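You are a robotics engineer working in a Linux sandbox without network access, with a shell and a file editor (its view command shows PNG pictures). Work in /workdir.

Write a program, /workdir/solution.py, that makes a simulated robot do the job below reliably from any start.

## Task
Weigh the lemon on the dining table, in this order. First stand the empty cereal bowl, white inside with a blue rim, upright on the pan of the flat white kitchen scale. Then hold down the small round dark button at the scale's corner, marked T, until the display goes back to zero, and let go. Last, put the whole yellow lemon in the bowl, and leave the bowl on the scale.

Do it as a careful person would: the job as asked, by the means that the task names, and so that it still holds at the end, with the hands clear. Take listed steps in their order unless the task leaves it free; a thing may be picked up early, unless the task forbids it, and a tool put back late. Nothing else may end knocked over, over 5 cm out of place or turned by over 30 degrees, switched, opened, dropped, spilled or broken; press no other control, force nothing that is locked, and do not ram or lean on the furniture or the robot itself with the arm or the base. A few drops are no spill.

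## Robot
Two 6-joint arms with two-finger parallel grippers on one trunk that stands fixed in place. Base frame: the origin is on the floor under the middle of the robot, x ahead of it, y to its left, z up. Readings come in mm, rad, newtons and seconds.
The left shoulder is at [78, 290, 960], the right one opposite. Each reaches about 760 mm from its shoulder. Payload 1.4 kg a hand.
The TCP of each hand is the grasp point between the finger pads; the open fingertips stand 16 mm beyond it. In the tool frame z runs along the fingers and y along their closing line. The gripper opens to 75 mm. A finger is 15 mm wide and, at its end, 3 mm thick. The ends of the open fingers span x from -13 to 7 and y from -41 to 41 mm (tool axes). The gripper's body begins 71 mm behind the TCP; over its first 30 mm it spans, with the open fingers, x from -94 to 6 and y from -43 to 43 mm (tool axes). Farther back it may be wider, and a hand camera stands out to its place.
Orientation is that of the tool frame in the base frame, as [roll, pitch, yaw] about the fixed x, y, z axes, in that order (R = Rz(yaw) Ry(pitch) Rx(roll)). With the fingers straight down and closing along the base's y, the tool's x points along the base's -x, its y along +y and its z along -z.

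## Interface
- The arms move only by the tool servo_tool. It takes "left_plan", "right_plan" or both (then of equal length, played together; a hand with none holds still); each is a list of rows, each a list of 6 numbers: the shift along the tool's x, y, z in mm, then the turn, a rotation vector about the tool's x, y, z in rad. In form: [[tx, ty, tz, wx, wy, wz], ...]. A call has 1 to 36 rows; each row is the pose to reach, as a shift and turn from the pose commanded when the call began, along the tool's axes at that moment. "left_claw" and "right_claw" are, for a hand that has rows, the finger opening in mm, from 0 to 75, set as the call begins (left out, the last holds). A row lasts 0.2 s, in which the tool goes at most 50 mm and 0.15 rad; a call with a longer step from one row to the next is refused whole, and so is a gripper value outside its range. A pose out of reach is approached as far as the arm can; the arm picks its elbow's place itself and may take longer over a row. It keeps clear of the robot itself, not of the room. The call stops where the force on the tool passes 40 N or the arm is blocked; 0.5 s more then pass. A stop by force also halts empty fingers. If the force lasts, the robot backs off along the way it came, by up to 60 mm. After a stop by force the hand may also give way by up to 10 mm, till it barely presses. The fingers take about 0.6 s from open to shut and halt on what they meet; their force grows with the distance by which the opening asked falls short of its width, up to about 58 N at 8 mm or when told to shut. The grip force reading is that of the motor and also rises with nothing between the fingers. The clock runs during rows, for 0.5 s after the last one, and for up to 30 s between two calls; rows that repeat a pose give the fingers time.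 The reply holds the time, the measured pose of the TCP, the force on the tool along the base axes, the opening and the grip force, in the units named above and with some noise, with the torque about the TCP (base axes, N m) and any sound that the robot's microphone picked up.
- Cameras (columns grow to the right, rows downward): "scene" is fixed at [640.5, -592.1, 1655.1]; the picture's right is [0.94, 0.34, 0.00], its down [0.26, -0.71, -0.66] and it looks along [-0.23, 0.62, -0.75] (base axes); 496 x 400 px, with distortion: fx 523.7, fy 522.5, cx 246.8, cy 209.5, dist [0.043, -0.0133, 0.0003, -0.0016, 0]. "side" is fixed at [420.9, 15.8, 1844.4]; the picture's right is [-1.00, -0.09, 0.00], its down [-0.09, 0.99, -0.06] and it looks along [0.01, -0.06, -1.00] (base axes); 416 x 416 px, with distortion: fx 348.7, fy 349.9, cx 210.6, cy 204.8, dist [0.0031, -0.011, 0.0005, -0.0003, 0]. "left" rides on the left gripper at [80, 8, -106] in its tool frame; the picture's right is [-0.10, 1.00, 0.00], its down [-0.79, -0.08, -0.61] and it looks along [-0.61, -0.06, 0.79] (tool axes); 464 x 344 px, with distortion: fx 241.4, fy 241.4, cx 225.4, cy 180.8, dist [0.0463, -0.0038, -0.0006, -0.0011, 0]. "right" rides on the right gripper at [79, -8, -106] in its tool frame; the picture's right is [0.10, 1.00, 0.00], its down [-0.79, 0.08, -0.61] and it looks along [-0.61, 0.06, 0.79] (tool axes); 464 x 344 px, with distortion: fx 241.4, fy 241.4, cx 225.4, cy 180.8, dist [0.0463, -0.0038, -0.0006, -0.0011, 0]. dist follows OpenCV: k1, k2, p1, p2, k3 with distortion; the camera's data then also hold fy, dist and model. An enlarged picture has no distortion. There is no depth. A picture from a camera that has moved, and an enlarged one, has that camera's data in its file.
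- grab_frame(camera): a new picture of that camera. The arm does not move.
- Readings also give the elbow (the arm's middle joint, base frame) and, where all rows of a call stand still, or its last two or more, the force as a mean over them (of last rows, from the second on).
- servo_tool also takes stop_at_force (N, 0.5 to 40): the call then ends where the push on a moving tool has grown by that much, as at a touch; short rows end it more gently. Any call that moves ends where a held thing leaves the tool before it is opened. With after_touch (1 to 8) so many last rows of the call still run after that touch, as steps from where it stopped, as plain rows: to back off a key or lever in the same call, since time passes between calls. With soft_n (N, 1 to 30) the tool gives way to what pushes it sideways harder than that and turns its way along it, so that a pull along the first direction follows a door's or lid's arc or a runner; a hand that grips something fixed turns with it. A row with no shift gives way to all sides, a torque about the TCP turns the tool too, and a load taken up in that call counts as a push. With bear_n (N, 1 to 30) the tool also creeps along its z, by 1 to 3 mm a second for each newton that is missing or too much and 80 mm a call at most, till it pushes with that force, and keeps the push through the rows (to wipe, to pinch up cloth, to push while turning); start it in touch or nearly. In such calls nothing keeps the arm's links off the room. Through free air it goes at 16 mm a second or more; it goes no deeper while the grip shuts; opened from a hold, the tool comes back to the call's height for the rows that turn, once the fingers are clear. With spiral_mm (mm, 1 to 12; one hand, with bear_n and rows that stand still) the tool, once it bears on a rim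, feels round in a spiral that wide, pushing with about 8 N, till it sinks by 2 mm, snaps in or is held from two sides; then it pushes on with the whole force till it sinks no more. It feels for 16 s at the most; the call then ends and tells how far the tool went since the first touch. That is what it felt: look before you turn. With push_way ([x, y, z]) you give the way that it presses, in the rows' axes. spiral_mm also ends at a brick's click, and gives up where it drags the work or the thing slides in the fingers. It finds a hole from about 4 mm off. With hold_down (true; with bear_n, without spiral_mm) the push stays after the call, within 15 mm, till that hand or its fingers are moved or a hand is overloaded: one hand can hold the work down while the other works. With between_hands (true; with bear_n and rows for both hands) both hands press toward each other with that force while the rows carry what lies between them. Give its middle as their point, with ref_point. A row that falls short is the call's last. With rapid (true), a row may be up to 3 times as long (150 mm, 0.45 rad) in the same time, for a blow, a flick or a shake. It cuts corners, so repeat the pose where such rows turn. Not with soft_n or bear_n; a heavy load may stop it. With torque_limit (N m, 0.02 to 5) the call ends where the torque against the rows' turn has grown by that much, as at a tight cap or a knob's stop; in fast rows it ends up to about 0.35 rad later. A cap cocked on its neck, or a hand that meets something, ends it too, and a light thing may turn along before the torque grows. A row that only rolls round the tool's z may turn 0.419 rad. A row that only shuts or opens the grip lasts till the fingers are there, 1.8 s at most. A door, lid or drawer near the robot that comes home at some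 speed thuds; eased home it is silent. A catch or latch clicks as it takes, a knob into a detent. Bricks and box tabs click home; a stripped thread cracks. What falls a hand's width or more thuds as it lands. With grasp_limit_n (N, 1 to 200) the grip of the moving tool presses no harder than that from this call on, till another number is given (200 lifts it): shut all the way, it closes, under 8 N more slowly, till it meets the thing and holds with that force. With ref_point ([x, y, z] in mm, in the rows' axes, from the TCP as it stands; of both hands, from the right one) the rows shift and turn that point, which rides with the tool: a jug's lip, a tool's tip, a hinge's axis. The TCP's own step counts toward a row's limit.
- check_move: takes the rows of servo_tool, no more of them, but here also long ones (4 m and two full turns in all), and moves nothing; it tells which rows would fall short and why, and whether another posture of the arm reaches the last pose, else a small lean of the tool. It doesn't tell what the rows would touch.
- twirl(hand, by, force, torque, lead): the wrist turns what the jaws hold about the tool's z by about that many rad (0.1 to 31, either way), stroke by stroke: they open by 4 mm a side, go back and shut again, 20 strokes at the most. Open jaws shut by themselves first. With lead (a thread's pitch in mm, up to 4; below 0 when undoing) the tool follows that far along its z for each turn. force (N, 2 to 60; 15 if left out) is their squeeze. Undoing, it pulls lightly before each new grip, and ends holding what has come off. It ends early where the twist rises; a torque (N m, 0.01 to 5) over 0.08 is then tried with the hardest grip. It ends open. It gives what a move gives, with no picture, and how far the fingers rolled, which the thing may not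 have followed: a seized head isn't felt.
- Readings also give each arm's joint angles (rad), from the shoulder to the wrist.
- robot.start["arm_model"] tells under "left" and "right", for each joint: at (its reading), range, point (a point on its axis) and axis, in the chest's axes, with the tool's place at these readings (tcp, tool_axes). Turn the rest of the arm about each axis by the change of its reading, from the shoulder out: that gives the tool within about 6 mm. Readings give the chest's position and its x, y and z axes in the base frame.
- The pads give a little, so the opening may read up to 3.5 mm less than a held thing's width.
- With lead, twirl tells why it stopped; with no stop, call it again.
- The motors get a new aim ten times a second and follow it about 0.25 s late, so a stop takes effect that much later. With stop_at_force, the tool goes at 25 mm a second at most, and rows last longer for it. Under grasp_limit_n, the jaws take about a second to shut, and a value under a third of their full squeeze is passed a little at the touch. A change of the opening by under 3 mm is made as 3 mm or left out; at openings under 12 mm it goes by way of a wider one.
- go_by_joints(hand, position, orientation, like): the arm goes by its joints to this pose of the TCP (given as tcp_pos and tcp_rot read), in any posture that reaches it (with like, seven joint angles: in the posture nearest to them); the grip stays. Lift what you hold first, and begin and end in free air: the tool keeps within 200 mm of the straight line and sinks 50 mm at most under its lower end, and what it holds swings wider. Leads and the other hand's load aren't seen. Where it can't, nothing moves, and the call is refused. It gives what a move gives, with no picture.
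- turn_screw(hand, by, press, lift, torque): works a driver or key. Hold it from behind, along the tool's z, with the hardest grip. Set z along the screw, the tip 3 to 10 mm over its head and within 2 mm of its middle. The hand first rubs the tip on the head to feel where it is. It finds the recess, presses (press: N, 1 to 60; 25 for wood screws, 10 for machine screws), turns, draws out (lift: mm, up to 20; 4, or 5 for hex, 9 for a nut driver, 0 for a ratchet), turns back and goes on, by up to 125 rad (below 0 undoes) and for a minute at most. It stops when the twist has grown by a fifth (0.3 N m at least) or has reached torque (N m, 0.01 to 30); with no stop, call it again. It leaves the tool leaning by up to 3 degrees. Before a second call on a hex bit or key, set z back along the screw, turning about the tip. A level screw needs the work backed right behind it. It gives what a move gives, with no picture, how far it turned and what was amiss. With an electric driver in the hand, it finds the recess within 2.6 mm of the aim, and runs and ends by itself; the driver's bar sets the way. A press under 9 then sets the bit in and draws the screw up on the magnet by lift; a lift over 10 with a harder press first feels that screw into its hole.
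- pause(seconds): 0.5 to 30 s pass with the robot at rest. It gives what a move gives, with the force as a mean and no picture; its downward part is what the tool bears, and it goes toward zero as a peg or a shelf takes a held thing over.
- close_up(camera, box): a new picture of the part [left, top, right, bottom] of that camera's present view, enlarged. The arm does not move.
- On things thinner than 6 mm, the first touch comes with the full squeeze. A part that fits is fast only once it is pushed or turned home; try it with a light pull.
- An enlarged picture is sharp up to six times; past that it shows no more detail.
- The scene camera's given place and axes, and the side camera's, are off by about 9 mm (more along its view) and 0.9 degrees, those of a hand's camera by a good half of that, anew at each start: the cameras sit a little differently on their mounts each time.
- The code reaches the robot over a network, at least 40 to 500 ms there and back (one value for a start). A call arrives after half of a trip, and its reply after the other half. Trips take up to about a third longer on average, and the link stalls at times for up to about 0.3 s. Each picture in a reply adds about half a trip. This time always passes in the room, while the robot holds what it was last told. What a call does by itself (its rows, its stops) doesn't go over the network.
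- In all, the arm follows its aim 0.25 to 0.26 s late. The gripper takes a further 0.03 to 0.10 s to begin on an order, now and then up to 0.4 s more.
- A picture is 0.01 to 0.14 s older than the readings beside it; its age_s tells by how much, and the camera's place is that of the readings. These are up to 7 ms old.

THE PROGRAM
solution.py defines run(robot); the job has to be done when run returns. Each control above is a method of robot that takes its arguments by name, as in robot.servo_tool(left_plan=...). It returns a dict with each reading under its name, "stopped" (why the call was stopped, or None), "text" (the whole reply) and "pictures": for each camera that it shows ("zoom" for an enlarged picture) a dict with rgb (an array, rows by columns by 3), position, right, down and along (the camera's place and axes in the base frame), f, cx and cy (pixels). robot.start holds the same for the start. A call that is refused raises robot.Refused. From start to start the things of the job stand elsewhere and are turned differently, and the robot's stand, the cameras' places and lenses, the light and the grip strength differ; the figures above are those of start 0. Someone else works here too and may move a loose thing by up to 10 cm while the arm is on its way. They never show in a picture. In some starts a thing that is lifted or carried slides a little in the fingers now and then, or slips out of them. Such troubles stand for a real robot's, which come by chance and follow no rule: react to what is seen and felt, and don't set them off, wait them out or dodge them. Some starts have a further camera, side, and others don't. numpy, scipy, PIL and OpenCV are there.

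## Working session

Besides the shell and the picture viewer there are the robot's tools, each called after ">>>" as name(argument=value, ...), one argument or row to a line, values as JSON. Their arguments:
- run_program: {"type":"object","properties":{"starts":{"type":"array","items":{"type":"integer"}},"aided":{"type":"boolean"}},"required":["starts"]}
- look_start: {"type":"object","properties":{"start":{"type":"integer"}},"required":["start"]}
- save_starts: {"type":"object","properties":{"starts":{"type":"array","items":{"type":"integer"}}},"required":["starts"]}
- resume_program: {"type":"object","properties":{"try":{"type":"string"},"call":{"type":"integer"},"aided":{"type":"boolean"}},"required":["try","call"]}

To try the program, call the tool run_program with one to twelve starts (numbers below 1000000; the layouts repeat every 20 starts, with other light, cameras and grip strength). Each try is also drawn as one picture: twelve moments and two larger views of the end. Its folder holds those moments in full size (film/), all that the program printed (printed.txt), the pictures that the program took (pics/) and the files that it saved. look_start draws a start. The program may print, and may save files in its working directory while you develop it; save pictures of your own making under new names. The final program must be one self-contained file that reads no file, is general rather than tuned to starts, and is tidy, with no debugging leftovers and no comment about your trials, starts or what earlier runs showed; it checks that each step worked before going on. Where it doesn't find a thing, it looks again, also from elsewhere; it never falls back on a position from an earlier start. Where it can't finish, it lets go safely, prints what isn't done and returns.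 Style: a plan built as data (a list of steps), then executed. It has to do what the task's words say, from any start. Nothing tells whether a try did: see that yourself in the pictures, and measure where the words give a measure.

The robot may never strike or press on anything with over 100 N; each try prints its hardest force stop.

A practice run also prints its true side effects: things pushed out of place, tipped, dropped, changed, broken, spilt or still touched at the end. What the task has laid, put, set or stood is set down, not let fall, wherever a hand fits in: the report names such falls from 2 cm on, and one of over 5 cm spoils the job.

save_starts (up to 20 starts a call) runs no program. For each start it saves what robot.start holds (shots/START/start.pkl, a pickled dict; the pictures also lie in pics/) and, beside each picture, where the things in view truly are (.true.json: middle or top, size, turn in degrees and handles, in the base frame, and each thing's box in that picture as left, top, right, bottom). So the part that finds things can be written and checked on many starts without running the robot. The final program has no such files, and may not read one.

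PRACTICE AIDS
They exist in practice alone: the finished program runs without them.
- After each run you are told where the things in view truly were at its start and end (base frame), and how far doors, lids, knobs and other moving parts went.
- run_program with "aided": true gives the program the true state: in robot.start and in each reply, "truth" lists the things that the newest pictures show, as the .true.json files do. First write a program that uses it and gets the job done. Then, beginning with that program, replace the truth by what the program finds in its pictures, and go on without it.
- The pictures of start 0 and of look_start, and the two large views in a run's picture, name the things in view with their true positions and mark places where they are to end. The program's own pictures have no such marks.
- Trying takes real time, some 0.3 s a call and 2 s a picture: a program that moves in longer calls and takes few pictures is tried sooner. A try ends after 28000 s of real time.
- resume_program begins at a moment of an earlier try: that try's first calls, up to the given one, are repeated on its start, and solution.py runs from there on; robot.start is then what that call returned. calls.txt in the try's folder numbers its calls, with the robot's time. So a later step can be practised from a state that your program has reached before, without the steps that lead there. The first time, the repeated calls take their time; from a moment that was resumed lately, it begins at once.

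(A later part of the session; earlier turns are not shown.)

```bash
cd /workdir && cat runs/017_start119/detail.txt | cut -c1-220 | head -170
```

```text
== survey
   1 t3 l n12 d280 w16 -> [290.8 349.4 965.3] F[3.1 0.  1.2] gap 75.0 {'left_claw': 75.0}  
   2 t5 r n6 d147 w16 -> [ 289.5 -351.   966.4] F[ 5.7 -0.5  1.8] gap 75.0 {'right_claw': 75.0}  
   3 grab_frame {'camera': 'scene'}
   4 close_up {'camera': 'scene', 'box': [227, 188, 370, 332]}
 find: scale [482.8  50.6 783.6] tilt 1.0 
   5 grab_frame {'camera': 'side'}
   6 close_up {'camera': 'side', 'box': [147, 239, 259, 351]}
   7 grab_frame {'camera': 'scene'}
   8 close_up {'camera': 'scene', 'box': [92, 263, 204, 375]}
 find: bowl [ 581.3 -258.3  813.4] tilt 0.5 err [ 2.1 -0.   4.4]
   9 grab_frame {'camera': 'scene'}
   10 close_up {'camera': 'scene', 'box': [321, 181, 375, 236]}
 find: lemon [370.1 182.9 777.3] tilt 0.0 err [0.8 0.5 0.3]
== take_bowl
   11 t15 r n19 d391 w55 -> [413.1  16.2 902.3] F[-2.7 -2.6 -0.3] gap 75.0 {'right_claw': 75.0}  
   12 grab_frame {'camera': 'right'}
 seek: scale [502.6  70.5 769.5] tilt 1.2 err [20.  19.6  1.5]
 true_up: right skew [-0.7  0.9 -0.7] offset [-18.4 -17.    0.5] mount [-0.6 -1.8  3. ] True
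   13 t19 r n12 d287 w56 -> [ 503.2 -253.3  876.8] F[ 4.7  1.5 -0.1] gap 44.0 {'right_claw': 44.0}  
   14 t20 r n2 d7 w1 -> [ 504.2 -255.1  883.2] F[ 3.4  1.3 -0.1] gap 44.0   
   15 grab_frame {'camera': 'right'}
 seek: bowl [ 576.9 -266.7  812.4] tilt 1.6 err [-2.4 -8.4  3.4]
   16 t22 r n6 d52 w2 -> [ 518.4 -263.7  844.6] F[-1.   0.7  2.2] gap 44.0   
   17 t23 r n3 d13 w1 -> [ 515.9 -265.   832.3] F[-1.  -0.8  1.4] gap 44.0   
   18 grab_frame {'camera': 'right'}
 seek: bowl [ 575.9 -263.9  811.3] tilt 1.7 err [-3.4 -5.6  2.3]
   19 t25 r n2 d8 w1 -> [ 514.6 -263.6  825. ] F[-0.7 -0.6  1.2] gap 44.0   
   20 t26 r n2 d4 w0 -> [ 515.2 -258.8  822.3] F[-3.5 -1.8  1.3] gap 44.0   
   21 t27 r n2 d4 w1 -> [ 517.6 -258.6  823.2] F[0.8 0.2 0.1] gap 44.0   
   22 t29 r n5 d25 w0 -> [ 523.3 -258.7  803.8] F[-1.9 -0.4  0.9] gap 44.0 {'stop_at_force': 30}  
   23 t30 r n2 d5 w0 -> [ 525.9 -258.7  797.1] F[-5.  -1.2  1. ] gap 44.0   
   24 t33 r n7 d0 w0 -> [ 527.5 -258.7  798. ] F[-2.3 -0.3  2.2] gap 7.3 {'grasp_limit_n': 58.0, 'right_claw': 0.0}  
== stand_bowl_on_pan
   25 t34 r n6 d25 w5 -> [ 528.7 -259.3  799.3] F[-1.6  0.2 -1.7] gap 7.3   
   26 t36 r n3 d31 w0 -> [ 522.1 -259.1  815.9] F[-0.1 -0.7 -6. ] gap 7.3   
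   27 t37 r n3 d16 w2 -> [ 526.4 -258.9  831.5] F[ 0.1  0.3 -5.5] gap 7.3   
   28 grab_frame {'camera': 'right'}
 check_hold: in tool [-10.7 -66.    9.3] [ 572.2 -259.7  845.4] tilt 3.3err [-3.  -3.3  5.4]
   29 t42 r n20 d299 w25 -> [474.2  25.2 843.6] F[-4.3 -5.1 -2.6] gap 7.3   
   30 grab_frame {'camera': 'right'}
 check_hold: in tool [-10.6 -65.    8. ] [506.3  48.7 858.6] tilt 2.0err [-3.4 -0.2  6.6]
   31 grab_frame {'camera': 'right'}
 seek: scale [481.5  51.7 770.5] tilt 1.3 err [-1.3  1.1  2.5]
 true_up: right skew [-1.2  2.1 -0.3] offset [-15.3 -17.6  -1.1] mount [-0.6 -1.8  3. ] True
   32 t44 r n4 d21 w1 -> [467.4  26.3 828. ] F[ 1.3  0.2 -1.4] gap 7.3   
   33 t46 r n2 d4 w1 -> [465.4  27.8 825.5] F[ 1.1  0.2 -1.8] gap 7.3   
   34 t47 r n4 d11 w0 -> [465.3  29.9 817.8] F[ 1.3 -0.4  0.5] gap 7.3   
   35 t48 r n3 d4 w0 -> [466.1  30.5 817.7] F[-1.4 -1.6  0.6] gap 7.3   
   36 t50 r n3 d4 w1 -> [466.7  30.3 817.3] F[-3.2 -2.5  0.3] gap 7.3   
   37 t52 r n6 d25 w5 -> [465.5  31.  816.6] F[-0.2 -1.8  1.9] gap 7.3   
   38 t55 r n7 d0 w0 -> [466.9  29.7 817.4] F[ 0.3 -0.1  0.3] gap 44.3 {'grasp_limit_n': 200, 'right_claw': 44.0}  
   39 t57 r n8 d85 w0 -> [438.   10.2 874.1] F[ 2.1  1.3 -1.3] gap 44.3   
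   40 grab_frame {'camera': 'right'}
 seek: bowl [502.4  54.6 827.8] tilt 0.5 err [-1.3 -0.3  0.8]
== touch_button
   41 t64 r n29 d29 w158 -> [409.2  13.6 897.4] F[-4.4 -2.3 -1.3] gap 0.0 {'right_claw': 0.0}  
   42 t66 r n7 d65 w1 -> [412.7  14.8 837.9] F[ 0.1 -0.3  1.6] gap 0.0   
   43 grab_frame {'camera': 'right'}
 seek: scale [483.7  46.2 763.4] tilt 0.9 err [ 0.9 -4.5 -4.6]
 true_up: right skew [-1.1  1.2 -0.4] offset [-17.3 -13.1   2.2] mount [-0.6 -1.8  3. ] True
   44 t69 r n6 d38 w1 -> [414.5   7.  800.6] F[2.4 2.2 1.3] gap 0.0   
   45 grab_frame {'camera': 'right'}
 seek: scale [482.3  51.1 767.8] tilt 0.8 err [-0.4  0.5 -0.2]
 true_up: right skew [-1.8  0.7 -0.8] offset [-17.7 -12.6   2.2] mount [-0.6 -1.8  3. ] True
   46 t70 r n4 d9 w2 -> [411.6   3.6 787.7] F[-4.1 -2.1  0.6] gap 0.0   
   47 t72 r n3 d6 w1 -> [414.    5.5 788.6] F[-4.3 -0.5  0.8] gap 0.0   
   48 t73 r n2 d3 w0 -> [414.4   6.7 789.5] F[ 0.3  1.  -1. ] gap 0.0   
   49 t74 r n3 d5 w0 -> [416.    8.5 789. ] F[0.9 0.4 1.2] gap 0.0   
   50 t76 r n3 d5 w1 -> [416.    8.3 787. ] F[2.3 1.1 1.7] gap 0.0   
   51 t77 r n2 d3 w1 -> [416.3   7.7 786.9] F[2.2 1.5 1.7] gap 0.0   click
== hold_button
   52 t79 r n7 d31 w5 -> [415.5   7.1 784.4] F[3.1 1.7 8.1] gap 0.0   
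   53 pause {'seconds': 2.5}
   54 grab_frame {'camera': 'right'}
 seek: scale [481.5  50.6 766.3] tilt 0.4 err [-1.3  0.  -1.7]
   55 close_up {'camera': 'right', 'box': [223, 20, 393, 190]}
 display: weight
   56 pause {'seconds': 2.5}
   57 grab_frame {'camera': 'right'}
 seek: scale [481.4  50.7 766.3] tilt 0.4 err [-1.4  0.  -1.7]
   58 close_up {'camera': 'right', 'box': [223, 20, 393, 190]}
 display: weight
   59 t89 r n7 d31 w5 -> [416.    8.4 787. ] F[-2.1 -2.5  2. ] gap 0.0   
   60 t90 r n5 d35 w0 -> [409.1   3.4 804.9] F[ 1.2  1.4 -2.7] gap 0.0   
== check_display
   61 pause {'seconds': 2.5}
   62 grab_frame {'camera': 'right'}
 seek: scale [482.1  51.4 768.6] tilt 0.3 err [-0.7  0.8  0.6]
   63 close_up {'camera': 'right', 'box': [236, 24, 386, 174]}
 display: zero
== take_lemon
   64 t96 r n5 d78 w0 -> [407.    0.6 883. ] F[ 0.6  0.2 -1.5] gap 0.0   
   65 t100 r n16 d361 w28 -> [ 309.5 -338.   965.8] F[ 2.6 -0.2  1.9] gap 75.0 {'right_claw': 75.0}  
   66 t104 l n15 d324 w45 -> [427.9  62.4 905. ] F[-5.9  3.4 -0.9] gap 75.0 {'left_claw': 75.0}  
   67 grab_frame {'camera': 'left'}
 seek: scale [499.7  44.8 770.7] tilt 3.6 err [16.9 -6.   2.7]
 true_up: left skew [ 3.4  1.1 -3.1] offset [-13.5   1.6  -0.4] mount [3.1 0.7 4.3] True
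   68 t110 l n22 d125 w115 -> [382.3 179.  880.5] F[ 2.2 -0.5 -0.3] gap 75.0 {'left_claw': 75.0}  
   69 t111 l n3 d15 w2 -> [384.9 176.6 868.7] F[1.6 0.  1. ] gap 75.0   
   70 grab_frame {'camera': 'left'}
 seek: lemon [378.8 194.5 780.3] tilt 0.0 err [ 9.6 12.   3.3]
   71 t113 l n6 d53 w1 -> [392.9 188.2 821.7] F[0.6 0.  1.1] gap 75.0   
   72 grab_frame {'camera': 'left'}
 seek: lemon [377.8 194.8 781.2] tilt 0.0 err [ 8.7 12.3  4.2]
   73 t114 l n2 d9 w1 -> [389.3 189.7 812.2] F[-0.6 -0.7  0.7] gap 75.0   
   74 t116 l n5 d28 w0 -> [392.2 189.  785.5] F[-0.6  0.1  1.4] gap 75.0 {'stop_at_force': 30}  
   75 t120 l n7 d0 w0 -> [390.1 189.3 783.5] F[-1.9  0.2  1.1] gap 49.3 {'grasp_limit_n': 16.0, 'left_claw': 0.0}  
== carry_lemon_to_bowl
   76 t122 l n3 d27 w0 -> [384.4 190.4 801.2] F[-0.1 -0.1 -2.7] gap 49.2   
   77 grab_frame {'camera': 'left'}
 check_hold: in tool [-5.  -0.3  2.1] [372.1 196.9 798.6] tilt 1.3err [ 7.9 11.5  4.6]
   78 t124 l n8 d97 w8 -> [428.6 145.9 880.8] F[-3.9  1.2 -1.5] gap 49.2   
   79 t127 l n12 d130 w1 -> [516.4  45.1 877.3] F[-12.5   5.6  -2.5] gap 49.2   
== check_bowl
   80 grab_frame {'camera': 'left'}
 check_hold: in tool [-5.6  0.1  3.9] [504.8  52.  872.9] tilt 0.8err [7.  5.1 6.9]
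   81 grab_frame {'camera': 'left'}
 seek: bowl [511.6  59.3 834. ] tilt 0.9 err [8.  4.3 7. ]
== lay_lemon_in_bowl
   82 t131 l n9 d56 w1 -> [520.3  51.6 824.1] F[-3.4  1.1 -0.3] gap 49.2   
   83 t132 l n2 d4 w1 -> [523.5  53.1 820.9] F[-0.9 -0.3 -0.1] gap 49.2   
   84 t133 l n4 d10 w0 -> [524.   52.8 812.6] F[-0.5  0.8 -0.2] gap 49.2   
   85 t136 l n7 d0 w0 -> [524.3  52.7 812.4] F[ 2.1 -1.4  1.3] gap 67.2 {'grasp_limit_n': 200, 'left_claw': 67.0}  
   86 t138 l n7 d71 w0 -> [569.7  34.9 897.9] F[-12.3   4.7  -4.1] gap 67.2   
   87 grab_frame {'camera': 'left'}
 seek: bowl [539.5  51.7 869.8] tilt 7.1 err [35.8 -3.6 42.8]
   88 grab_frame {'camera': 'left'}
 seek: lemon [541.5  57.  822.9] tilt 0.4 err [36.8  3.7 20.9]
== take_bowl
   89 t144 l n17 d417 w59 -> [ 282.1  357.4 1027.7] F[4.9 0.6 3.9] gap 75.0 {'left_claw': 75.0}  
   90 t150 r n26 d383 w140 -> [473.1   0.8 939.7] F[-3.7 -3.5 -0.6] gap 44.0 {'right_claw': 44.0}  
   91 t151 r n2 d8 w1 -> [478.9   5.6 933.8] F[-5.  -4.8 -0.7] gap 44.0   
   92 grab_frame {'camera': 'right'}
 seek: bowl [503.2  55.5 831.7] tilt 2.0 err [-0.5  0.6  4.7]
   93 t160 r n26 d385 w140 -> [ 312.5 -335.5  963. ] F[ 1.3  0.2 -0.3] gap 75.0 {'right_claw': 75.0}  
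   94 t165 l n24 d318 w131 -> [431.4 110.6 896.4] F[-1.9  2.9 -0.7] gap 44.0 {'left_claw': 44.0}  
   95 grab_frame {'camera': 'left'}
 seek: bowl [498.7  57.3 832.7] tilt 2.2 err [-5.   2.5  5.7]
   96 t167 l n5 d47 w1 -> [443.  100.3 853.3] F[-3.1  0.8  0.7] gap 44.0   
   97 grab_frame {'camera': 'left'}
 seek: bowl [499.7  60.4 832.3] tilt 2.4 err [-4.   5.6  5.3]
   98 t169 l n2 d9 w1 -> [448.3 102.8 847.3] F[-0.7 -0.2  2.6] gap 44.0   
   99 t171 l n5 d28 w0 -> [453.7  99.9 818.7] F[-2.5  0.8  1.1] gap 44.0 {'stop_at_force': 30}  
   100 t172 l n2 d3 w0 -> [457.1  98.  821. ] F[-4.3  2.6  0.1] gap 44.0   
   101 t174 l n7 d0 w0 -> [458.9  96.9 821.7] F[-1.7  1.7  0. ] gap 4.3 {'grasp_limit_n': 58.0, 'left_claw': 0.0}  
== stand_bowl_on_pan
   102 t176 l n6 d25 w5 -> [459.3  95.9 823. ] F[-0.4  1.3 -1.7] gap 4.3   
   103 t178 l n4 d46 w0 -> [451.7 101.6 852.1] F[-0.2 -0.4 -6.5] gap 4.3   
   104 t179 l n3 d19 w2 -> [456.   99.  867.4] F[-3.8  2.4 -6.7] gap 4.3   
   105 grab_frame {'camera': 'left'}
 check_hold: in tool [-11.1  64.5  12.6] [494.3  60.  877.6] tilt 1.5err [-2.4  6.2  8.6]
   106 t181 l n3 d16 w9 -> [461.4  80.2 885.4] F[-4.2  3.3 -3.9] gap 4.3   
   107 grab_frame {'camera': 'left'}
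 check_hold: in tool [-10.5  64.9  12.4] [505.1  49.2 896.9] tilt 2.2err [-3.7  4.3  6.9]
   108 grab_frame {'camera': 'left'}
 seek: scale [480.1  51.  771.4] tilt 2.3 err [-2.6  0.4  3.4]
 true_up: left skew [ 5.7  1.3 -2.1] offset [-11.2  -3.9  -2.7] mount [3.1 0.7 4.3] True
   109 t184 l n9 d56 w2 -> [453.6  86.8 831.9] F[-3.1  0.8 -3.1] gap 4.3   
   110 t186 l n5 d13 w1 -> [454.8  85.6 822.6] F[ 0.3 -0.4 -1.8] gap 4.3   
   111 t187 l n2 d4 w0 -> [455.2  85.4 822. ] F[-1.2  1.2 -0.1] gap 4.3   
   112 t188 l n2 d3 w1 -> [455.9  85.5 821.6] F[-0.9 -0.5 -0.2] gap 4.3   
   113 t190 l n6 d25 w5 -> [454.9  85.3 820.4] F[ 0.3 -0.8  3.9] gap 4.3   
   114 t192 l n7 d0 w0 -> [454.8  85.4 820.2] F[-0.8  0.5  2.9] gap 44.3 {'grasp_limit_n': 200, 'left_claw': 44.0}  
   115 t194 l n8 d85 w0 -> [428.2 101.  885.8] F[ 1.1  0.3 -2.2] gap 44.3   
   116 grab_frame {'camera': 'left'}
 seek: bowl [500.7  47.9 828.3] tilt 0.3 err [-2.1  1.   1.3]
== clear_hands
   117 t200 l n23 d294 w121 -> [300.6 352.5 971.1] F[ 0.4 -0.1 -1. ] gap 75.0 {'left_claw': 75.0}  
Done: the lemon is being weighed.
```

```bash
cd /workdir && cat src/f_job.py
```

```text
# ---------------------------------------------------------------- the job

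# grip: the tool's pose in the frame of the thing it holds; way: the poses passed since the grasp.
Hold = namedtuple("Hold", "thing grip way")

# Spots that a hand's camera looks at in turn: from the table's middle, and from the scale's
# middle with the height of the hand.
TABLE_VIEWS = [(0, 0), (0, 280), (0, -280), (130, 140), (130, -140), (-130, 140), (-130, -140)]
SCALE_VIEWS = [(-35, 0, 150), (-40, 50, 180), (-70, -45, 130), (-100, 0, 210)]


def standing(pose, height):
    """The level pose at this height over the table that has the place and heading of pose."""
    return Pose(np.array([*pose.at[:2], TABLE + height]), turn(UP * heading(pose.axes[:, 0])))


def search(eye, thing, middle, half):
    """Look for a thing in a stretch of the table, and at each likely spot more closely."""
    view = eye.look()
    headings = np.linspace(0, 2 * np.pi, thing.headings, endpoint=False)
    middle = np.array([*middle[:2], TABLE + thing.height])
    for guess in sweep(view, thing.probes(view), middle, half, headings, thing.step):
        box, sight = view.box_round(guess.at, thing.radius), view.camera.at - guess.at
        guesses = [guess, shifted(guess, sight * SCALE_HEIGHT / sight[2])]
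        pose = box and thing.fit(eye.look_closer(box), guesses, spread_of(15, thing.rise, 4, 8))
        if pose:
            return pose
    return None


class Job:
    """What is known of the table, with the actions and checks that the plan is made of."""

    def __init__(self, robot):
        self.arms = [Arm(robot, side) for side in ("left", "right")]
        self.cameras = [RoomCamera(robot, name) for name in ("scene", "side")
                        if name in robot.start["pictures"]]
        self.known, self.trued, self.parked = {}, set(), set()
        self.hold = None
        self.presses, self.tared = 0, False

    # ---- moving about

    def rise(self):
        """Draw the hand at work back along its fingers to a safe height."""
        arm, tool = self.arm, self.arm.tool
        short = TABLE + SAFE_HEIGHT - tool.at[2]
        if short > 20:
            arm.move(arm.eased(backed(tool, short / max(-tool.axes[2, 2], 0.7))))

    def park(self, arm):
        if arm not in self.parked:
            self.arm, outward = arm, np.sign(arm.pivots[0, 1])
            self.rise()
            spot = np.array([*arm.pivots[0, :2], TABLE]) + [230, 50 * outward, 215]
            arm.travel(Pose(spot, tool_axes(arm.bearing(spot), [10], [0])[0][0]), opening=OPEN)
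            self.parked.add(arm)

    def clear_hands(self):
        for arm in sorted(self.arms, key=lambda arm: arm is not self.arm):
            self.park(arm)

    def approach(self, arm, hover, opening):
        """Bring an empty hand to a pose from above, with the other one out of its way."""
        for other in self.arms:
            if other is not arm:
                self.park(other)
        self.arm = arm
        self.parked.discard(arm)
        self.rise()
        above = shifted(hover, UP * max(0.0, TABLE + SAFE_HEIGHT - hover.at[2]))
        arm.travel(arm.eased(above), opening=opening)
        arm.settle(hover, within=7)

    def room(self, *things):
        """A function that tells how far points are from the table and these things on it."""
        def distance_to(points):
            distances = [DISTANCE_TO[thing](self.known[thing], points) for thing in things]
            return np.min([points[..., 2] - TABLE, *distances], axis=0)
        return distance_to

    # ---- seeing

    def find(self, thing):
        """Look for a thing with the fixed cameras, and then with a hand's camera from above."""
        for camera in self.cameras:
            pose = search(camera, thing, TABLE_MIDDLE, TABLE_HALF)
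            if pose:
                return camera, pose
        for ahead, aside in TABLE_VIEWS:
            spot = TABLE_MIDDLE + [ahead, aside, 0]
            arm, hover = cheapest([lookouts(arm, spot, 220) for arm in self.arms], "look round")
            self.approach(arm, hover, OPEN)
            pose = search(arm, thing, spot, (200, 200))
            if pose:
                return arm, pose
        raise Trouble(f"the {thing.name} is nowhere to be seen")

    def survey(self):
        self.clear_hands()
        if SCALE not in self.known:
            self.trued.clear()
            eye, seen = self.find(SCALE)
            self.known = {SCALE: standing(seen, SCALE_HEIGHT)}
            for camera in self.cameras:
                sighted = seen if camera is eye else search(camera, SCALE, seen.at, (60, 60))
                if sighted:
                    camera.true_up(sighted, self.known[SCALE])
        for thing in (BOWL, LEMON):
            if thing not in self.known:
                self.known[thing] = self.find(thing)[1]

    def pose_of(self, thing):
        if self.hold and self.hold.thing is thing:
            return compose(self.arm.tool, inverse(self.hold.grip))
        return self.known[thing]

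    def hand_view(self, *hidden):
        view = self.arm.look()
        for thing in hidden:
            view.hide(place(self.pose_of(thing), HULL[thing]))
        return view

    def seek(self, thing, view, spread):
        """A thing's pose in a hand's picture: where it is expected, or else near there."""
        guess = self.known[thing]
        pose = thing.fit(view, [guess], spread)
        if pose is None:
            guesses = sweep(view, thing.probes(view), guess.at, (130, 130),
                            [heading(guess.axes[:, 0])], thing.step)
            pose = thing.fit(view, guesses, spread)
        return pose

    def sight(self, thing):
        """Bring a thing's place up to date. Gives how far that is from the last one."""
        pose = self.seek(thing, self.hand_view(), spread_of(20, thing.rise, 4, 1))
        before = self.known.pop(thing)
        if pose is None:
            raise Trouble(f"the {thing.name} is not where it was")
        self.known[thing] = pose
        return length(pose.at - before.at)

    def sight_scale(self):
        """True the arm up by the scale, which serves as the landmark. Tells if it was seen."""
        known, first = self.known[SCALE], self.arm not in self.trued
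        hidden = [thing for thing in (BOWL, LEMON) if thing in self.known]
        spread = spread_of(25, 20, 4, 6) if first else spread_of(8, 8, 2, 2)
        seen = self.seek(SCALE, self.hand_view(*hidden), spread)
        if seen is None:
            return False
        shift, swing = (65, 12) if first else (32, 7)
        if length(seen.at - known.at) > shift or turn_apart(seen, known) > np.radians(swing):
            self.known.clear()
            raise Trouble("the scale has been moved")
        self.arm.true_up(seen, known)
        return True

    def look_till(self, arm, satisfied):
        """Take a hand from one view of the scale's front to another, till it has seen enough."""
        for ahead, aside, height in SCALE_VIEWS:
            spot = place(self.known[SCALE], np.array([ahead, aside, 0]))
            self.approach(arm, cheapest([lookouts(arm, spot, height)], "see the scale")[1], OPEN)
            result = satisfied()
            if result:
                return result
        return None

    def get_bearings(self, arm):
        """Before its first task, an arm looks at its own fingers and at the scale."""
        if arm not in self.trued:
            if not self.look_till(arm, lambda: self.sight_scale() and arm.calibrated):
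                self.known.clear()
                raise Trouble(f"the {arm.side} camera can't make out the scale and the fingers")
            self.trued.add(arm)

    def choose(self, options, purpose):
        """The arm that does something most easily, and its pose once it has its bearings."""
        for arm in sorted(self.arms, key=lambda arm: options(arm)[2].min()):
            self.get_bearings(arm)
            option = options(arm)
            if option[2].min() <= TOO_COSTLY:
                break
        return cheapest([option], purpose)

    def display(self):
        """What the display shows to the hand's camera."""
        view = self.hand_view(BOWL)
        scale = self.seek(SCALE, view, spread_of(8, 8, 2, 2))
        box = scale and view.box_round(place(scale, DISPLAY), 45)
        return box and read_display(self.arm.look_closer(box), scale)

    # ---- taking hold

    def line_up(self, thing, options, opening):
        """Come down toward a thing in stages, looking at it anew at each. Gives the grasp."""
        for _ in range(4):
            arm, grasp = self.choose(options, f"take the {thing.name}")
            self.approach(arm, backed(grasp, HOVER), opening)
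            for distance, leeway in ((HOVER, 20), (0.4 * HOVER, 10)):
                planned_for = self.known[thing]
                arm.settle(backed(grasp, distance), within=7)
                if self.sight(thing) > leeway:
                    break
                if thing is BOWL:
                    grasp = compose(compose(self.known[thing], inverse(planned_for)), grasp)
                else:
                    grasp = shifted(grasp, self.known[thing].at - planned_for.at)
            else:
                return grasp
        raise Trouble(f"the {thing.name} does not stay put")

    def take(self, thing, options, opening, squeeze):
        grasp = self.line_up(thing, options, opening)
        arm = self.arm
        arm.settle(backed(grasp, 28), within=3)
        arm.move(grasp, pace=8, stop_at_force=30)
        arm.settle(grasp, within=3, pace=6)
        self.hold = Hold(thing, compose(inverse(self.known[thing]), arm.tool), [arm.tool])
        arm.grip(0, squeeze)
        if not self.holding():
            raise Trouble(f"the fingers missed the {thing.name}")

    def holding(self):
        least, most = self.hold.thing.widths
        return least < self.arm.gap < most

    def carry(self, target):
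        """Move what is held: the bowl straight, to keep it level, the lemon by the joints."""
        (self.arm.move if self.hold.thing is BOWL else self.arm.travel)(target, pace=16)
        self.hold.way.append(target)

    def check_hold(self):
        """See that the thing is still in the fingers, and how it lies there now."""
        arm, thing = self.arm, self.hold.thing
        if not self.holding():
            raise Trouble(f"the {thing.name} has slipped out")
        expected = self.pose_of(thing)
        spread = spread_of(6, 6, 8, 0.1) if thing is BOWL else spread_of(4, 4, 1, 1)
        seen = thing.fit(arm.look(), [expected], spread)
        if seen and length(seen.at - expected.at) < 35:
            self.hold = self.hold._replace(grip=compose(inverse(seen), arm.tool))

    def set_down(self, target):
        """Lower what is held, hand its weight over to what it stands on, and open the fingers."""
        arm, thing = self.arm, self.hold.thing
        arm.settle(shifted(target, UP * 10), within=3, pace=8)
        arm.settle(shifted(target, -UP), within=3, pace=4)
        arm.relax()
        self.known[thing] = self.pose_of(thing)
        self.let_go()

    def let_go(self):
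        arm, thing = self.arm, self.hold.thing
        self.hold = None
        arm.grip(BOWL_OPENING if thing is BOWL else np.clip(arm.gap + 14, LEMON_OPENING, OPEN))

    def recover(self):
        """After a setback: put back what is held by the way it came, and draw the hand away."""
        if self.hold:
            thing, (taken_at, *way) = self.hold.thing, self.hold.way
            try:
                if way and self.holding():
                    for pose in reversed(way):
                        self.carry(pose)
                    self.set_down(taken_at)
            finally:
                self.known.pop(thing, None)
                if self.hold:
                    self.let_go()
        self.arm.relax()
        self.rise()

    # ---- the bowl

    def take_bowl(self):
        def options(arm):
            return bowl_grasps(arm, self.known[BOWL], self.known[SCALE], self.room(SCALE, LEMON))

        if not self.lemon_in_bowl():
            self.tared = False  # an empty bowl that is stood anew is also tared anew
        self.take(BOWL, options, BOWL_OPENING, BOWL_SQUEEZE)

    def stand_bowl_on_pan(self):
        arm, scale, start = self.arm, self.known[SCALE], self.known[BOWL].at
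        way = start + np.linspace(0, 1, 20)[:, None] * (bowl_seat(scale) - start)
        lemon_near = np.linalg.norm((way - self.known[LEMON].at)[:, :2], axis=1).min() < 105
        floor = TABLE + CARRY + (2 * LEMON_RADIUS if lemon_near else SCALE_HEIGHT)
        lifted = shifted(self.hold.way[0], UP * (floor + BOWL_DEPTH - start[2]))
        arm.bear(start, BOWL_WEIGHT * UP)
        self.carry(lifted)
        arm.settle(lifted, within=6)
        self.check_hold()
        drop = cheapest([bowl_drops(arm, self.hold.grip, scale)], "stand the bowl on the pan")[1]
        seat = compose(drop, inverse(self.hold.grip))
        self.carry(shifted(drop, UP * (floor - scale.at[2])))
        self.check_hold()
        self.sight_scale()
        self.set_down(compose(seat, self.hold.grip))
        arm.move(arm.eased(backed(arm.tool, HOVER)), pace=14)
        self.sight(BOWL)

    def bowl_on_pan(self):
        if not {SCALE, BOWL} <= self.known.keys():
            return False
        bowl, seat = self.known[BOWL], bowl_seat(self.known[SCALE])
        return (flat_distance(bowl.at, seat) < (30 if self.tared else 21)
                and abs(bowl.at[2] - seat[2]) < 13 and tilt(bowl) < np.radians(9))

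    # ---- the button

    def touch_button(self):
        """Set the shut fingers on the button."""
        scale, bowl = self.known[SCALE], self.known[BOWL]
        arm, press = self.choose(lambda arm: button_presses(arm, scale, bowl), "press T")
        self.approach(arm, shifted(press, UP * BUTTON_HOVER), 0)
        for height, within in ((BUTTON_HOVER, 7), (16, 3)):
            arm.settle(shifted(press, UP * height), within, pace=8)
            if not self.sight_scale():
                self.trued.discard(arm)
                raise Trouble("the button is not to be seen")
        arm.clicked = False
        arm.settle(shifted(press, UP * 7), within=2, pace=4)
        arm.settle(press, within=2.5, pace=4)

    def hold_button(self):
        """Push till the button clicks, hold it down while watching the display, and let go.

        A scale may wait for the finger to leave before it shows the zero, so the hold has a
        time limit, and what counts is what the display shows afterwards.
        """
        arm, touch = self.arm, self.arm.tool
        self.presses += 1
        for push in BUTTON_PUSHES[:1 + self.presses]:
            arm.bear(touch.at + lowest_tip(touch.axes), -push * UP)
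            if flat_distance(arm.tool.at, touch.at) > BUTTON_RADIUS:
                raise Trouble("the fingers have slid off the button")
            if arm.clicked:
                break
        for _ in range(2):
            arm.pause(2.5)
            if self.display() == "zero":
                break
        arm.relax()
        arm.move(shifted(arm.tool, UP * 35), pace=10)

    def check_display(self):
        """See the zero; where glare or a finger hides it, from somewhere else."""
        self.arm.pause(2.5)
        shown = self.display() or self.look_till(self.arm, self.display)
        self.tared = shown == "zero"

    # ---- the lemon

    def take_lemon(self):
        def options(arm):
            return lemon_grasps(arm, self.known[LEMON], self.known[BOWL], self.room(SCALE, BOWL))

        self.take(LEMON, options, OPEN, LEMON_SQUEEZE)

    def carry_lemon_to_bowl(self):
        arm = self.arm
        self.carry(arm.eased(shifted(arm.tool, UP * 1.5 * CARRY)))
        self.check_hold()
        options = lemon_drops(arm, self.known[BOWL], inverse(self.hold.grip).at)
        over = over_rim(cheapest([options], "reach into the bowl")[1])
        away = (arm.tool.at - over.at) * [1, 1, 0]
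        beside = min(1.0, (RIM_RADIUS + LEMON_RADIUS + 30) / length(away))
        self.carry(arm.eased(shifted(over, beside * away)))
        self.carry(over)

    def check_bowl(self):
        """See from above that the bowl is still on the pan; if in doubt, once more at rest."""
        expected = self.known[BOWL]
        for _ in range(3):
            self.check_hold()
            seen = self.seek(BOWL, self.hand_view(LEMON), spread_of(12, 5, 2, 1))
            self.known[BOWL] = seen or expected
            if seen and self.bowl_on_pan():
                return
            self.arm.pause(1.5)
        if not self.bowl_on_pan():
            del self.known[BOWL]
            raise Trouble("the bowl has left the pan")

    def lay_lemon_in_bowl(self):
        arm, axes = self.arm, self.hold.way[-1].axes
        self.set_down(Pose(lemon_seat(self.known[BOWL]) - axes @ inverse(self.hold.grip).at, axes))
        arm.move(over_rim(arm.tool), pace=12)
        self.sight(BOWL)
        self.sight(LEMON)

    def lemon_in_bowl(self):
        return ({BOWL, LEMON} <= self.known.keys()
                and flat_distance(self.known[LEMON].at, self.known[BOWL].at) < 62)


Step = namedtuple("Step", "goal actions done")
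PLAN = [
    Step("find the scale, the bowl and the lemon",
         [Job.survey], lambda job: len(job.known) == 3),
    Step("stand the bowl on the scale",
         [Job.take_bowl, Job.stand_bowl_on_pan], Job.bowl_on_pan),
    Step("hold T till the display shows zero",
         [Job.touch_button, Job.hold_button, Job.check_display], lambda job: job.tared),
    Step("put the lemon in the bowl",
         [Job.take_lemon, Job.carry_lemon_to_bowl, Job.check_bowl, Job.lay_lemon_in_bowl],
         Job.lemon_in_bowl),
    Step("take the hands away",
         [Job.clear_hands], lambda job: len(job.parked) == 2),
]


def attempt(robot, job, goal, actions):
    """Carry out some actions. Tells whether they ran to their end."""
    try:
        for action in actions:
            action(job)
    except (Trouble, robot.Refused, ValueError, cv2.error) as trouble:
        print(f"Setback in '{goal}': {trouble}")
        return False
    return True


def run(robot):
    """Always work on the first step whose result is not there, till there is none."""
    job = Job(robot)
    for _ in range(len(PLAN) + SETBACKS):
        step = next((step for step in PLAN if not step.done(job)), None)
        if step is None:
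            break
        if not attempt(robot, job, step.goal, step.actions):
            attempt(robot, job, "let go", [Job.recover])
        elif not step.done(job):
            print(f"Setback in '{step.goal}': the result is not as it should be")
    attempt(robot, job, "take the hands away", [Job.clear_hands])
    undone = [step.goal for step in PLAN if not step.done(job)]
    print("Not done: " + "; ".join(undone) if undone else "Done: the lemon is being weighed.")
```

```bash
cd /workdir && cat src/a_head.py src/b_view.py
```

```text
"""Weigh the lemon: stand the bowl on the scale, tare, and lay the lemon in the bowl.

The fixed cameras tell roughly where things are. Each grasp, press and set-down is then aimed
with the camera of the hand that does it, by fitting the outline of the thing to its picture.
Lengths are in mm, angles in rad and forces in N.
"""
from collections import namedtuple
from functools import cached_property

import cv2
import numpy as np
from scipy.optimize import least_squares
from scipy.spatial.transform import Rotation

UP = np.array([0.0, 0.0, 1.0])
TABLE = 750.0  # the table's top; every camera is trued to this height by its sight of the scale
TABLE_MIDDLE, TABLE_HALF = np.array([550.0, 0.0, TABLE]), (300, 560)  # the part within reach

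# The scale's frame lies in the middle of its top, with x pointing away from the display.
SCALE_HALF = np.array([110.0, 85.0])
SCALE_CORNER = 20.5
SCALE_HEIGHT = 18.0
SCALE_PLATE = 5.0
PAN = np.array([18.0, 0.0, 0.0])
BUTTON = np.array([-86.0, -55.0, 2.7])
BUTTON_RADIUS = 8.8
DISPLAY = np.array([-86.0, 0.0, 0.0])
DISPLAY_HALF = np.array([12.0, 30.0])

# The bowl's frame lies in the middle of its rim.
RIM_RADIUS = 73.0
RIM_BEAD = 2.0
BOWL_DEPTH = 59.0
BOWL_FLOOR = 6.0
BOWL_WEIGHT = 3.0
WALL_SLOPE = np.radians(19.0)
BOWL_PROFILE = np.array([[0, -56], [35, -56], [62.5, -30], [RIM_RADIUS, 0]], float)  # radius, z

LEMON_RADIUS = 26.7
LEMON_HALF_LENGTH = 29.5

# A finger in the tool's frame, as sections: z, least x, greatest x, thickness.
FINGER = np.array([[16, -6, 5, 3], [-11, -29, 7, 8], [-38, -52, 7, 20], [-58, -94, 7, 28]], float)
FINGERTIP = np.array([0.0, 0.0, 16.0])
FINGER_APEX = np.array([6.0, 1.2, 16.0])  # the corner that the hand's camera sees; y from the pad
OPEN = 75.0
WALL_PAD = np.array([-7.0, 0.0, 3.0])  # the middle of the pads' hold on the bowl's wall
LEMON_PAD = np.array([-4.0, 0.0, 3.0])  # where the lemon's middle lies in the grip

BOWL_OPENING, LEMON_OPENING = 44.0, 67.0  # how far the fingers open inside the bowl
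HOVER, BUTTON_HOVER = 85.0, 45.0  # from how far a grasp and a press are first aimed
CARRY = 18.0  # room under a carried thing
OVER_RIM = BOWL_DEPTH - BOWL_FLOOR + CARRY  # the lemon's way down into the bowl
SAFE_HEIGHT = 135.0  # over the table, for an empty hand on its way
BOWL_SQUEEZE, LEMON_SQUEEZE = 58.0, 16.0
BUTTON_PUSHES = (7.0, 12.0, 18.0, 26.0)
STIFFNESS = 1000.0 * np.array([80, 80, 80, 10, 10, 10])  # of the joints, in N mm a rad
TOO_COSTLY = 40.0  # a pose that is rated worse is not tried
SETBACKS = 12  # after so many the job is given up

Pose = namedtuple("Pose", "at axes")
ORIGIN = Pose(np.zeros(3), np.eye(3))


class Trouble(Exception):
    """A step did not work out."""


# ---------------------------------------------------------------- geometry

def unit(vector):
    return vector / np.linalg.norm(vector, axis=-1, keepdims=True)


def length(vector):
    return float(np.linalg.norm(vector))


def turn(vector):
    return Rotation.from_rotvec(vector).as_matrix()


def turn_vector(matrix):
    return Rotation.from_matrix(matrix).as_rotvec()


def heading(vector):
    return float(np.arctan2(vector[1], vector[0]))


def level(angle):
    """The horizontal direction(s) with this heading."""
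    return np.stack([np.cos(angle), np.sin(angle), np.zeros_like(angle)], axis=-1)


def tilt(pose):
    return float(np.arccos(np.clip(pose.axes[2, 2], -1, 1)))


def place(pose, points):
    """Points given in the frame of pose, in the frame that pose is given in."""
    return pose.at + points @ pose.axes.T


def local(pose, points):
    return (points - pose.at) @ pose.axes


def compose(outer, inner):
    return Pose(outer.at + (outer.axes @ inner.at[..., None])[..., 0], outer.axes @ inner.axes)


def inverse(pose):
    back = np.swapaxes(pose.axes, -1, -2)
    return Pose(-(back @ pose.at[..., None])[..., 0], back)


def shifted(pose, by):
    return Pose(pose.at + by, pose.axes)


def backed(pose, distance):
    """A tool pose drawn back along its fingers."""
    return shifted(pose, -distance * pose.axes[..., 2])


def pick(poses, index):
    return Pose(poses.at[index], poses.axes[index])


def repeated(pose, count):
    return Pose(np.tile(pose.at, (count, 1)), np.tile(pose.axes, (count, 1, 1)))


def turn_apart(a, b):
    return length(turn_vector(a.axes @ b.axes.T))


def line(start, end, pace):
    """Poses from start to end, at most so many mm or a like turn apart."""
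    way, swing = end.at - start.at, turn_vector(end.axes @ start.axes.T)
    count = int(max(length(way) / pace, length(swing) / min(0.1, pace / 200))) + 1
    shares = np.arange(1, count + 1)[:, None] / count
    return Pose(start.at + shares * way, turn(shares * swing) @ start.axes)


def flat_distance(a, b):
    return length((a - b)[:2])


def ramp(value, low, high):
    return np.clip((value - low) / (high - low), 0, 1)


def circle(count):
    return level(np.linspace(0, 2 * np.pi, count, endpoint=False))


def rounded_box(half, corner, spacing):
    """Points round a flat box with rounded corners, and their outward directions."""
    points, outward = [], []
    for quarter in range(4):
        out, along = level(np.array([quarter, quarter + 1]) * np.pi / 2)
        depth, span = np.abs(out[:2]) @ half - corner, np.abs(along[:2]) @ half - corner
        for step in np.linspace(-span, span, 2 * int(2 * span / spacing) + 1)[1::2]:
            points.append((depth + corner) * out + step * along)
            outward.append(out)
        for bend in np.linspace(0, np.pi / 2, 2 * int(1.6 * corner / spacing) + 1)[1::2]:
            outward.append(np.cos(bend) * out + np.sin(bend) * along)
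            points.append(depth * out + span * along + corner * outward[-1])
    return np.array(points), np.array(outward)


def finger_sections(gap):
    """Corners of the cross sections of both fingers, in the tool's frame."""
    return np.array([[[[x, side * (gap / 2 + y), z] for x in (back, front) for y in (0, thick)]
                      for z, back, front, thick in FINGER] for side in (-1, 1)])


def body_corners(gap):
    half = max(48.0, gap / 2 + 28)
    return np.array([[x, y, z] for x in (-94, 7) for y in (-half, half) for z in (-100, -64)])


# ---------------------------------------------------------------- pictures

def white_balance(rgb):
    """Channel gains that make the nearly grey parts of a picture grey."""
    colour = rgb.reshape(-1, 3) + 4.0
    cast = np.log(colour / colour[:, 1:2])
    grey = (np.abs(cast).max(1) < 0.25) & (colour[:, 1] > 90) & (colour.max(1) < 250)
    return np.exp(-np.median(cast[grey], axis=0)) if grey.sum() > 500 else np.ones(3)


def picture_pose(picture):
    axes = np.column_stack([picture["right"], picture["down"], picture["along"]])
    return Pose(np.array(picture["position"], float), Rotation.from_matrix(axes).as_matrix())


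class View:
    """A picture, the camera that took it, and maps of the colours that matter here."""

    def __init__(self, picture, gains, camera=None):
        self.camera = camera or picture_pose(picture)
        self.focal = np.array([picture["f"], picture.get("fy", picture["f"])], float)
        self.centre = np.array([picture["cx"], picture["cy"]], float)
        self.lens = np.array(picture.get("dist", np.zeros(5)), float)
        self.rgb = ((picture["rgb"] + 4.0) * gains).astype(np.float32)
        self.size = np.array(self.rgb.shape[1::-1])
        self.free = np.ones(self.rgb.shape[:2], np.float32)
        self.light = self.rgb @ np.float32([0.3, 0.59, 0.11])
        red, green, blue = np.log(cv2.GaussianBlur(self.rgb, (0, 0), 0.8)).transpose(2, 0, 1)
        self.redness, self.blueness = red - green, blue - green

    @cached_property
    def white(self):
        return (ramp(self.blueness, -0.26, -0.16) * ramp(self.redness, 0.16, 0.09)
                * ramp(self.blueness - self.redness, 0.26, 0.16) * ramp(self.light, 85, 125))

    @cached_property
    def blue(self):
        return ramp(self.blueness - self.redness, 0.08, 0.25) * ramp(self.light, 50, 75)

    @cached_property
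    def green(self):
        return (ramp(-self.redness - self.blueness, 0.05, 0.11) * ramp(self.redness, 0.0, -0.04)
                * ramp(self.blueness, -0.22, -0.14) * ramp(self.light, 70, 100))

    @cached_property
    def yellow(self):
        return ramp(self.blueness, -0.65, -0.95) * ramp(self.redness, 0.36, 0.28)

    @cached_property
    def dark(self):
        return ramp(self.light, 150, 100)

    def project(self, points):
        inside = local(self.camera, points)
        depth = np.maximum(inside[..., 2], 1.0)
        x, y = np.clip(inside[..., 0] / depth, -2, 2), np.clip(inside[..., 1] / depth, -2, 2)
        k1, k2, p1, p2, k3 = self.lens
        r2 = x * x + y * y
        swell = 1 + r2 * (k1 + r2 * (k2 + r2 * k3))
        bent = np.stack([x * swell + 2 * p1 * x * y + p2 * (r2 + 2 * x * x),
                         y * swell + 2 * p2 * x * y + p1 * (r2 + 2 * y * y)], axis=-1)
        return self.centre + self.focal * bent

    def rays(self, pixels):
        flat = ((np.reshape(pixels, (-1, 1, 2)) - self.centre) / self.focal).astype(np.float64)
        flat = cv2.undistortPoints(flat, np.eye(3), self.lens).reshape(-1, 2)
        return unit(np.column_stack([flat, np.ones(len(flat))])) @ self.camera.axes.T

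    def pixels_per_mm(self, point):
        return self.focal[0] / np.maximum(local(self.camera, point)[..., 2], 1.0)

    def sample(self, image, pixels):
        """Values of an image at these places; zero outside it."""
        grid = pixels.reshape(-1, pixels.shape[-2], 2).astype(np.float32)
        return cv2.remap(image, grid, None, cv2.INTER_LINEAR).reshape(pixels.shape[:-1])

    def hide(self, points, margin=3):
        """Leave out of account what lies behind the convex body with these corners."""
        pixels = self.project(points.reshape(-1, 3))
        hull = cv2.convexHull(np.round(pixels).astype(np.int32))
        cv2.fillConvexPoly(self.free, hull, 0)
        cv2.polylines(self.free, [hull], True, 0, 2 * margin)

    def hide_gripper(self, tool, gap):
        margin = int(self.focal[0] / 80)
        for finger in finger_sections(gap):
            for piece in zip(finger, finger[1:]):
                self.hide(place(tool, np.array(piece)), margin)
        self.hide(place(tool, body_corners(gap)), margin)

    def box_round(self, point, radius):
        """The part of the picture that shows this ball, or None if it lies outside."""
        middle, half = self.project(point), radius * self.pixels_per_mm(point)
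        low, high = np.maximum(middle - half, 0), np.minimum(middle + half, self.size)
        return [int(edge) for edge in (*low, *high)] if min(high - low) > max(half, 12) else None


def find_apex(view, expected):
    """The pixel at the end of the dark finger that points up near the expected one."""
    reach = int(view.focal[0] / 9)
    left, top = np.maximum(np.round(expected).astype(int) - reach, 0)
    patch = cv2.resize(view.light[top:top + 2 * reach, left:left + 2 * reach], None, fx=4, fy=4,
                       interpolation=cv2.INTER_CUBIC)
    finger = np.percentile(patch[-8:], 15)
    ground = np.percentile(patch[:len(patch) // 4], 50)
    if ground < finger + 35:
        return None
    _, parts = cv2.connectedComponents((patch < (finger + ground) / 2).astype(np.uint8))
    base = parts[-1][parts[-1] > 0]
    if not len(base):
        return None
    rows, columns = np.nonzero(parts == np.bincount(base).argmax())
    mm = 4 * view.focal[0] / 147
    end = rows < rows.min() + 2 * mm
    if rows.min() == 0 or np.ptp(columns[end]) > 6 * mm:
        return None
    return np.array([left, top]) + (np.array([columns[end].mean(), rows.min() - 0.5]) - 1.5) / 4


def camera_mount(view, gap):
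    """The camera's pose on the tool, corrected by where it shows the open fingertips.

    The view's camera has to be given in the tool's frame.
    """
    tips = np.array([FINGER_APEX * [1, side, 1] + [0, side * gap / 2, 0] for side in (-1, 1)])
    found = [find_apex(view, pixel) for pixel in view.project(tips)]
    if any(pixel is None for pixel in found):
        return None
    rays, given = view.rays(np.array(found)), view.camera

    def corrected(change):
        return Pose(given.at + change[:3], turn(change[3] * given.axes[:, 2]) @ given.axes)

    def misfit(change):
        camera = corrected(change)
        return np.cross(rays @ given.axes @ camera.axes.T, tips - camera.at).ravel()

    change = least_squares(misfit, np.zeros(4)).x
    return corrected(change) if length(change[:3]) < 30 and abs(change[3]) < 0.045 else None
```

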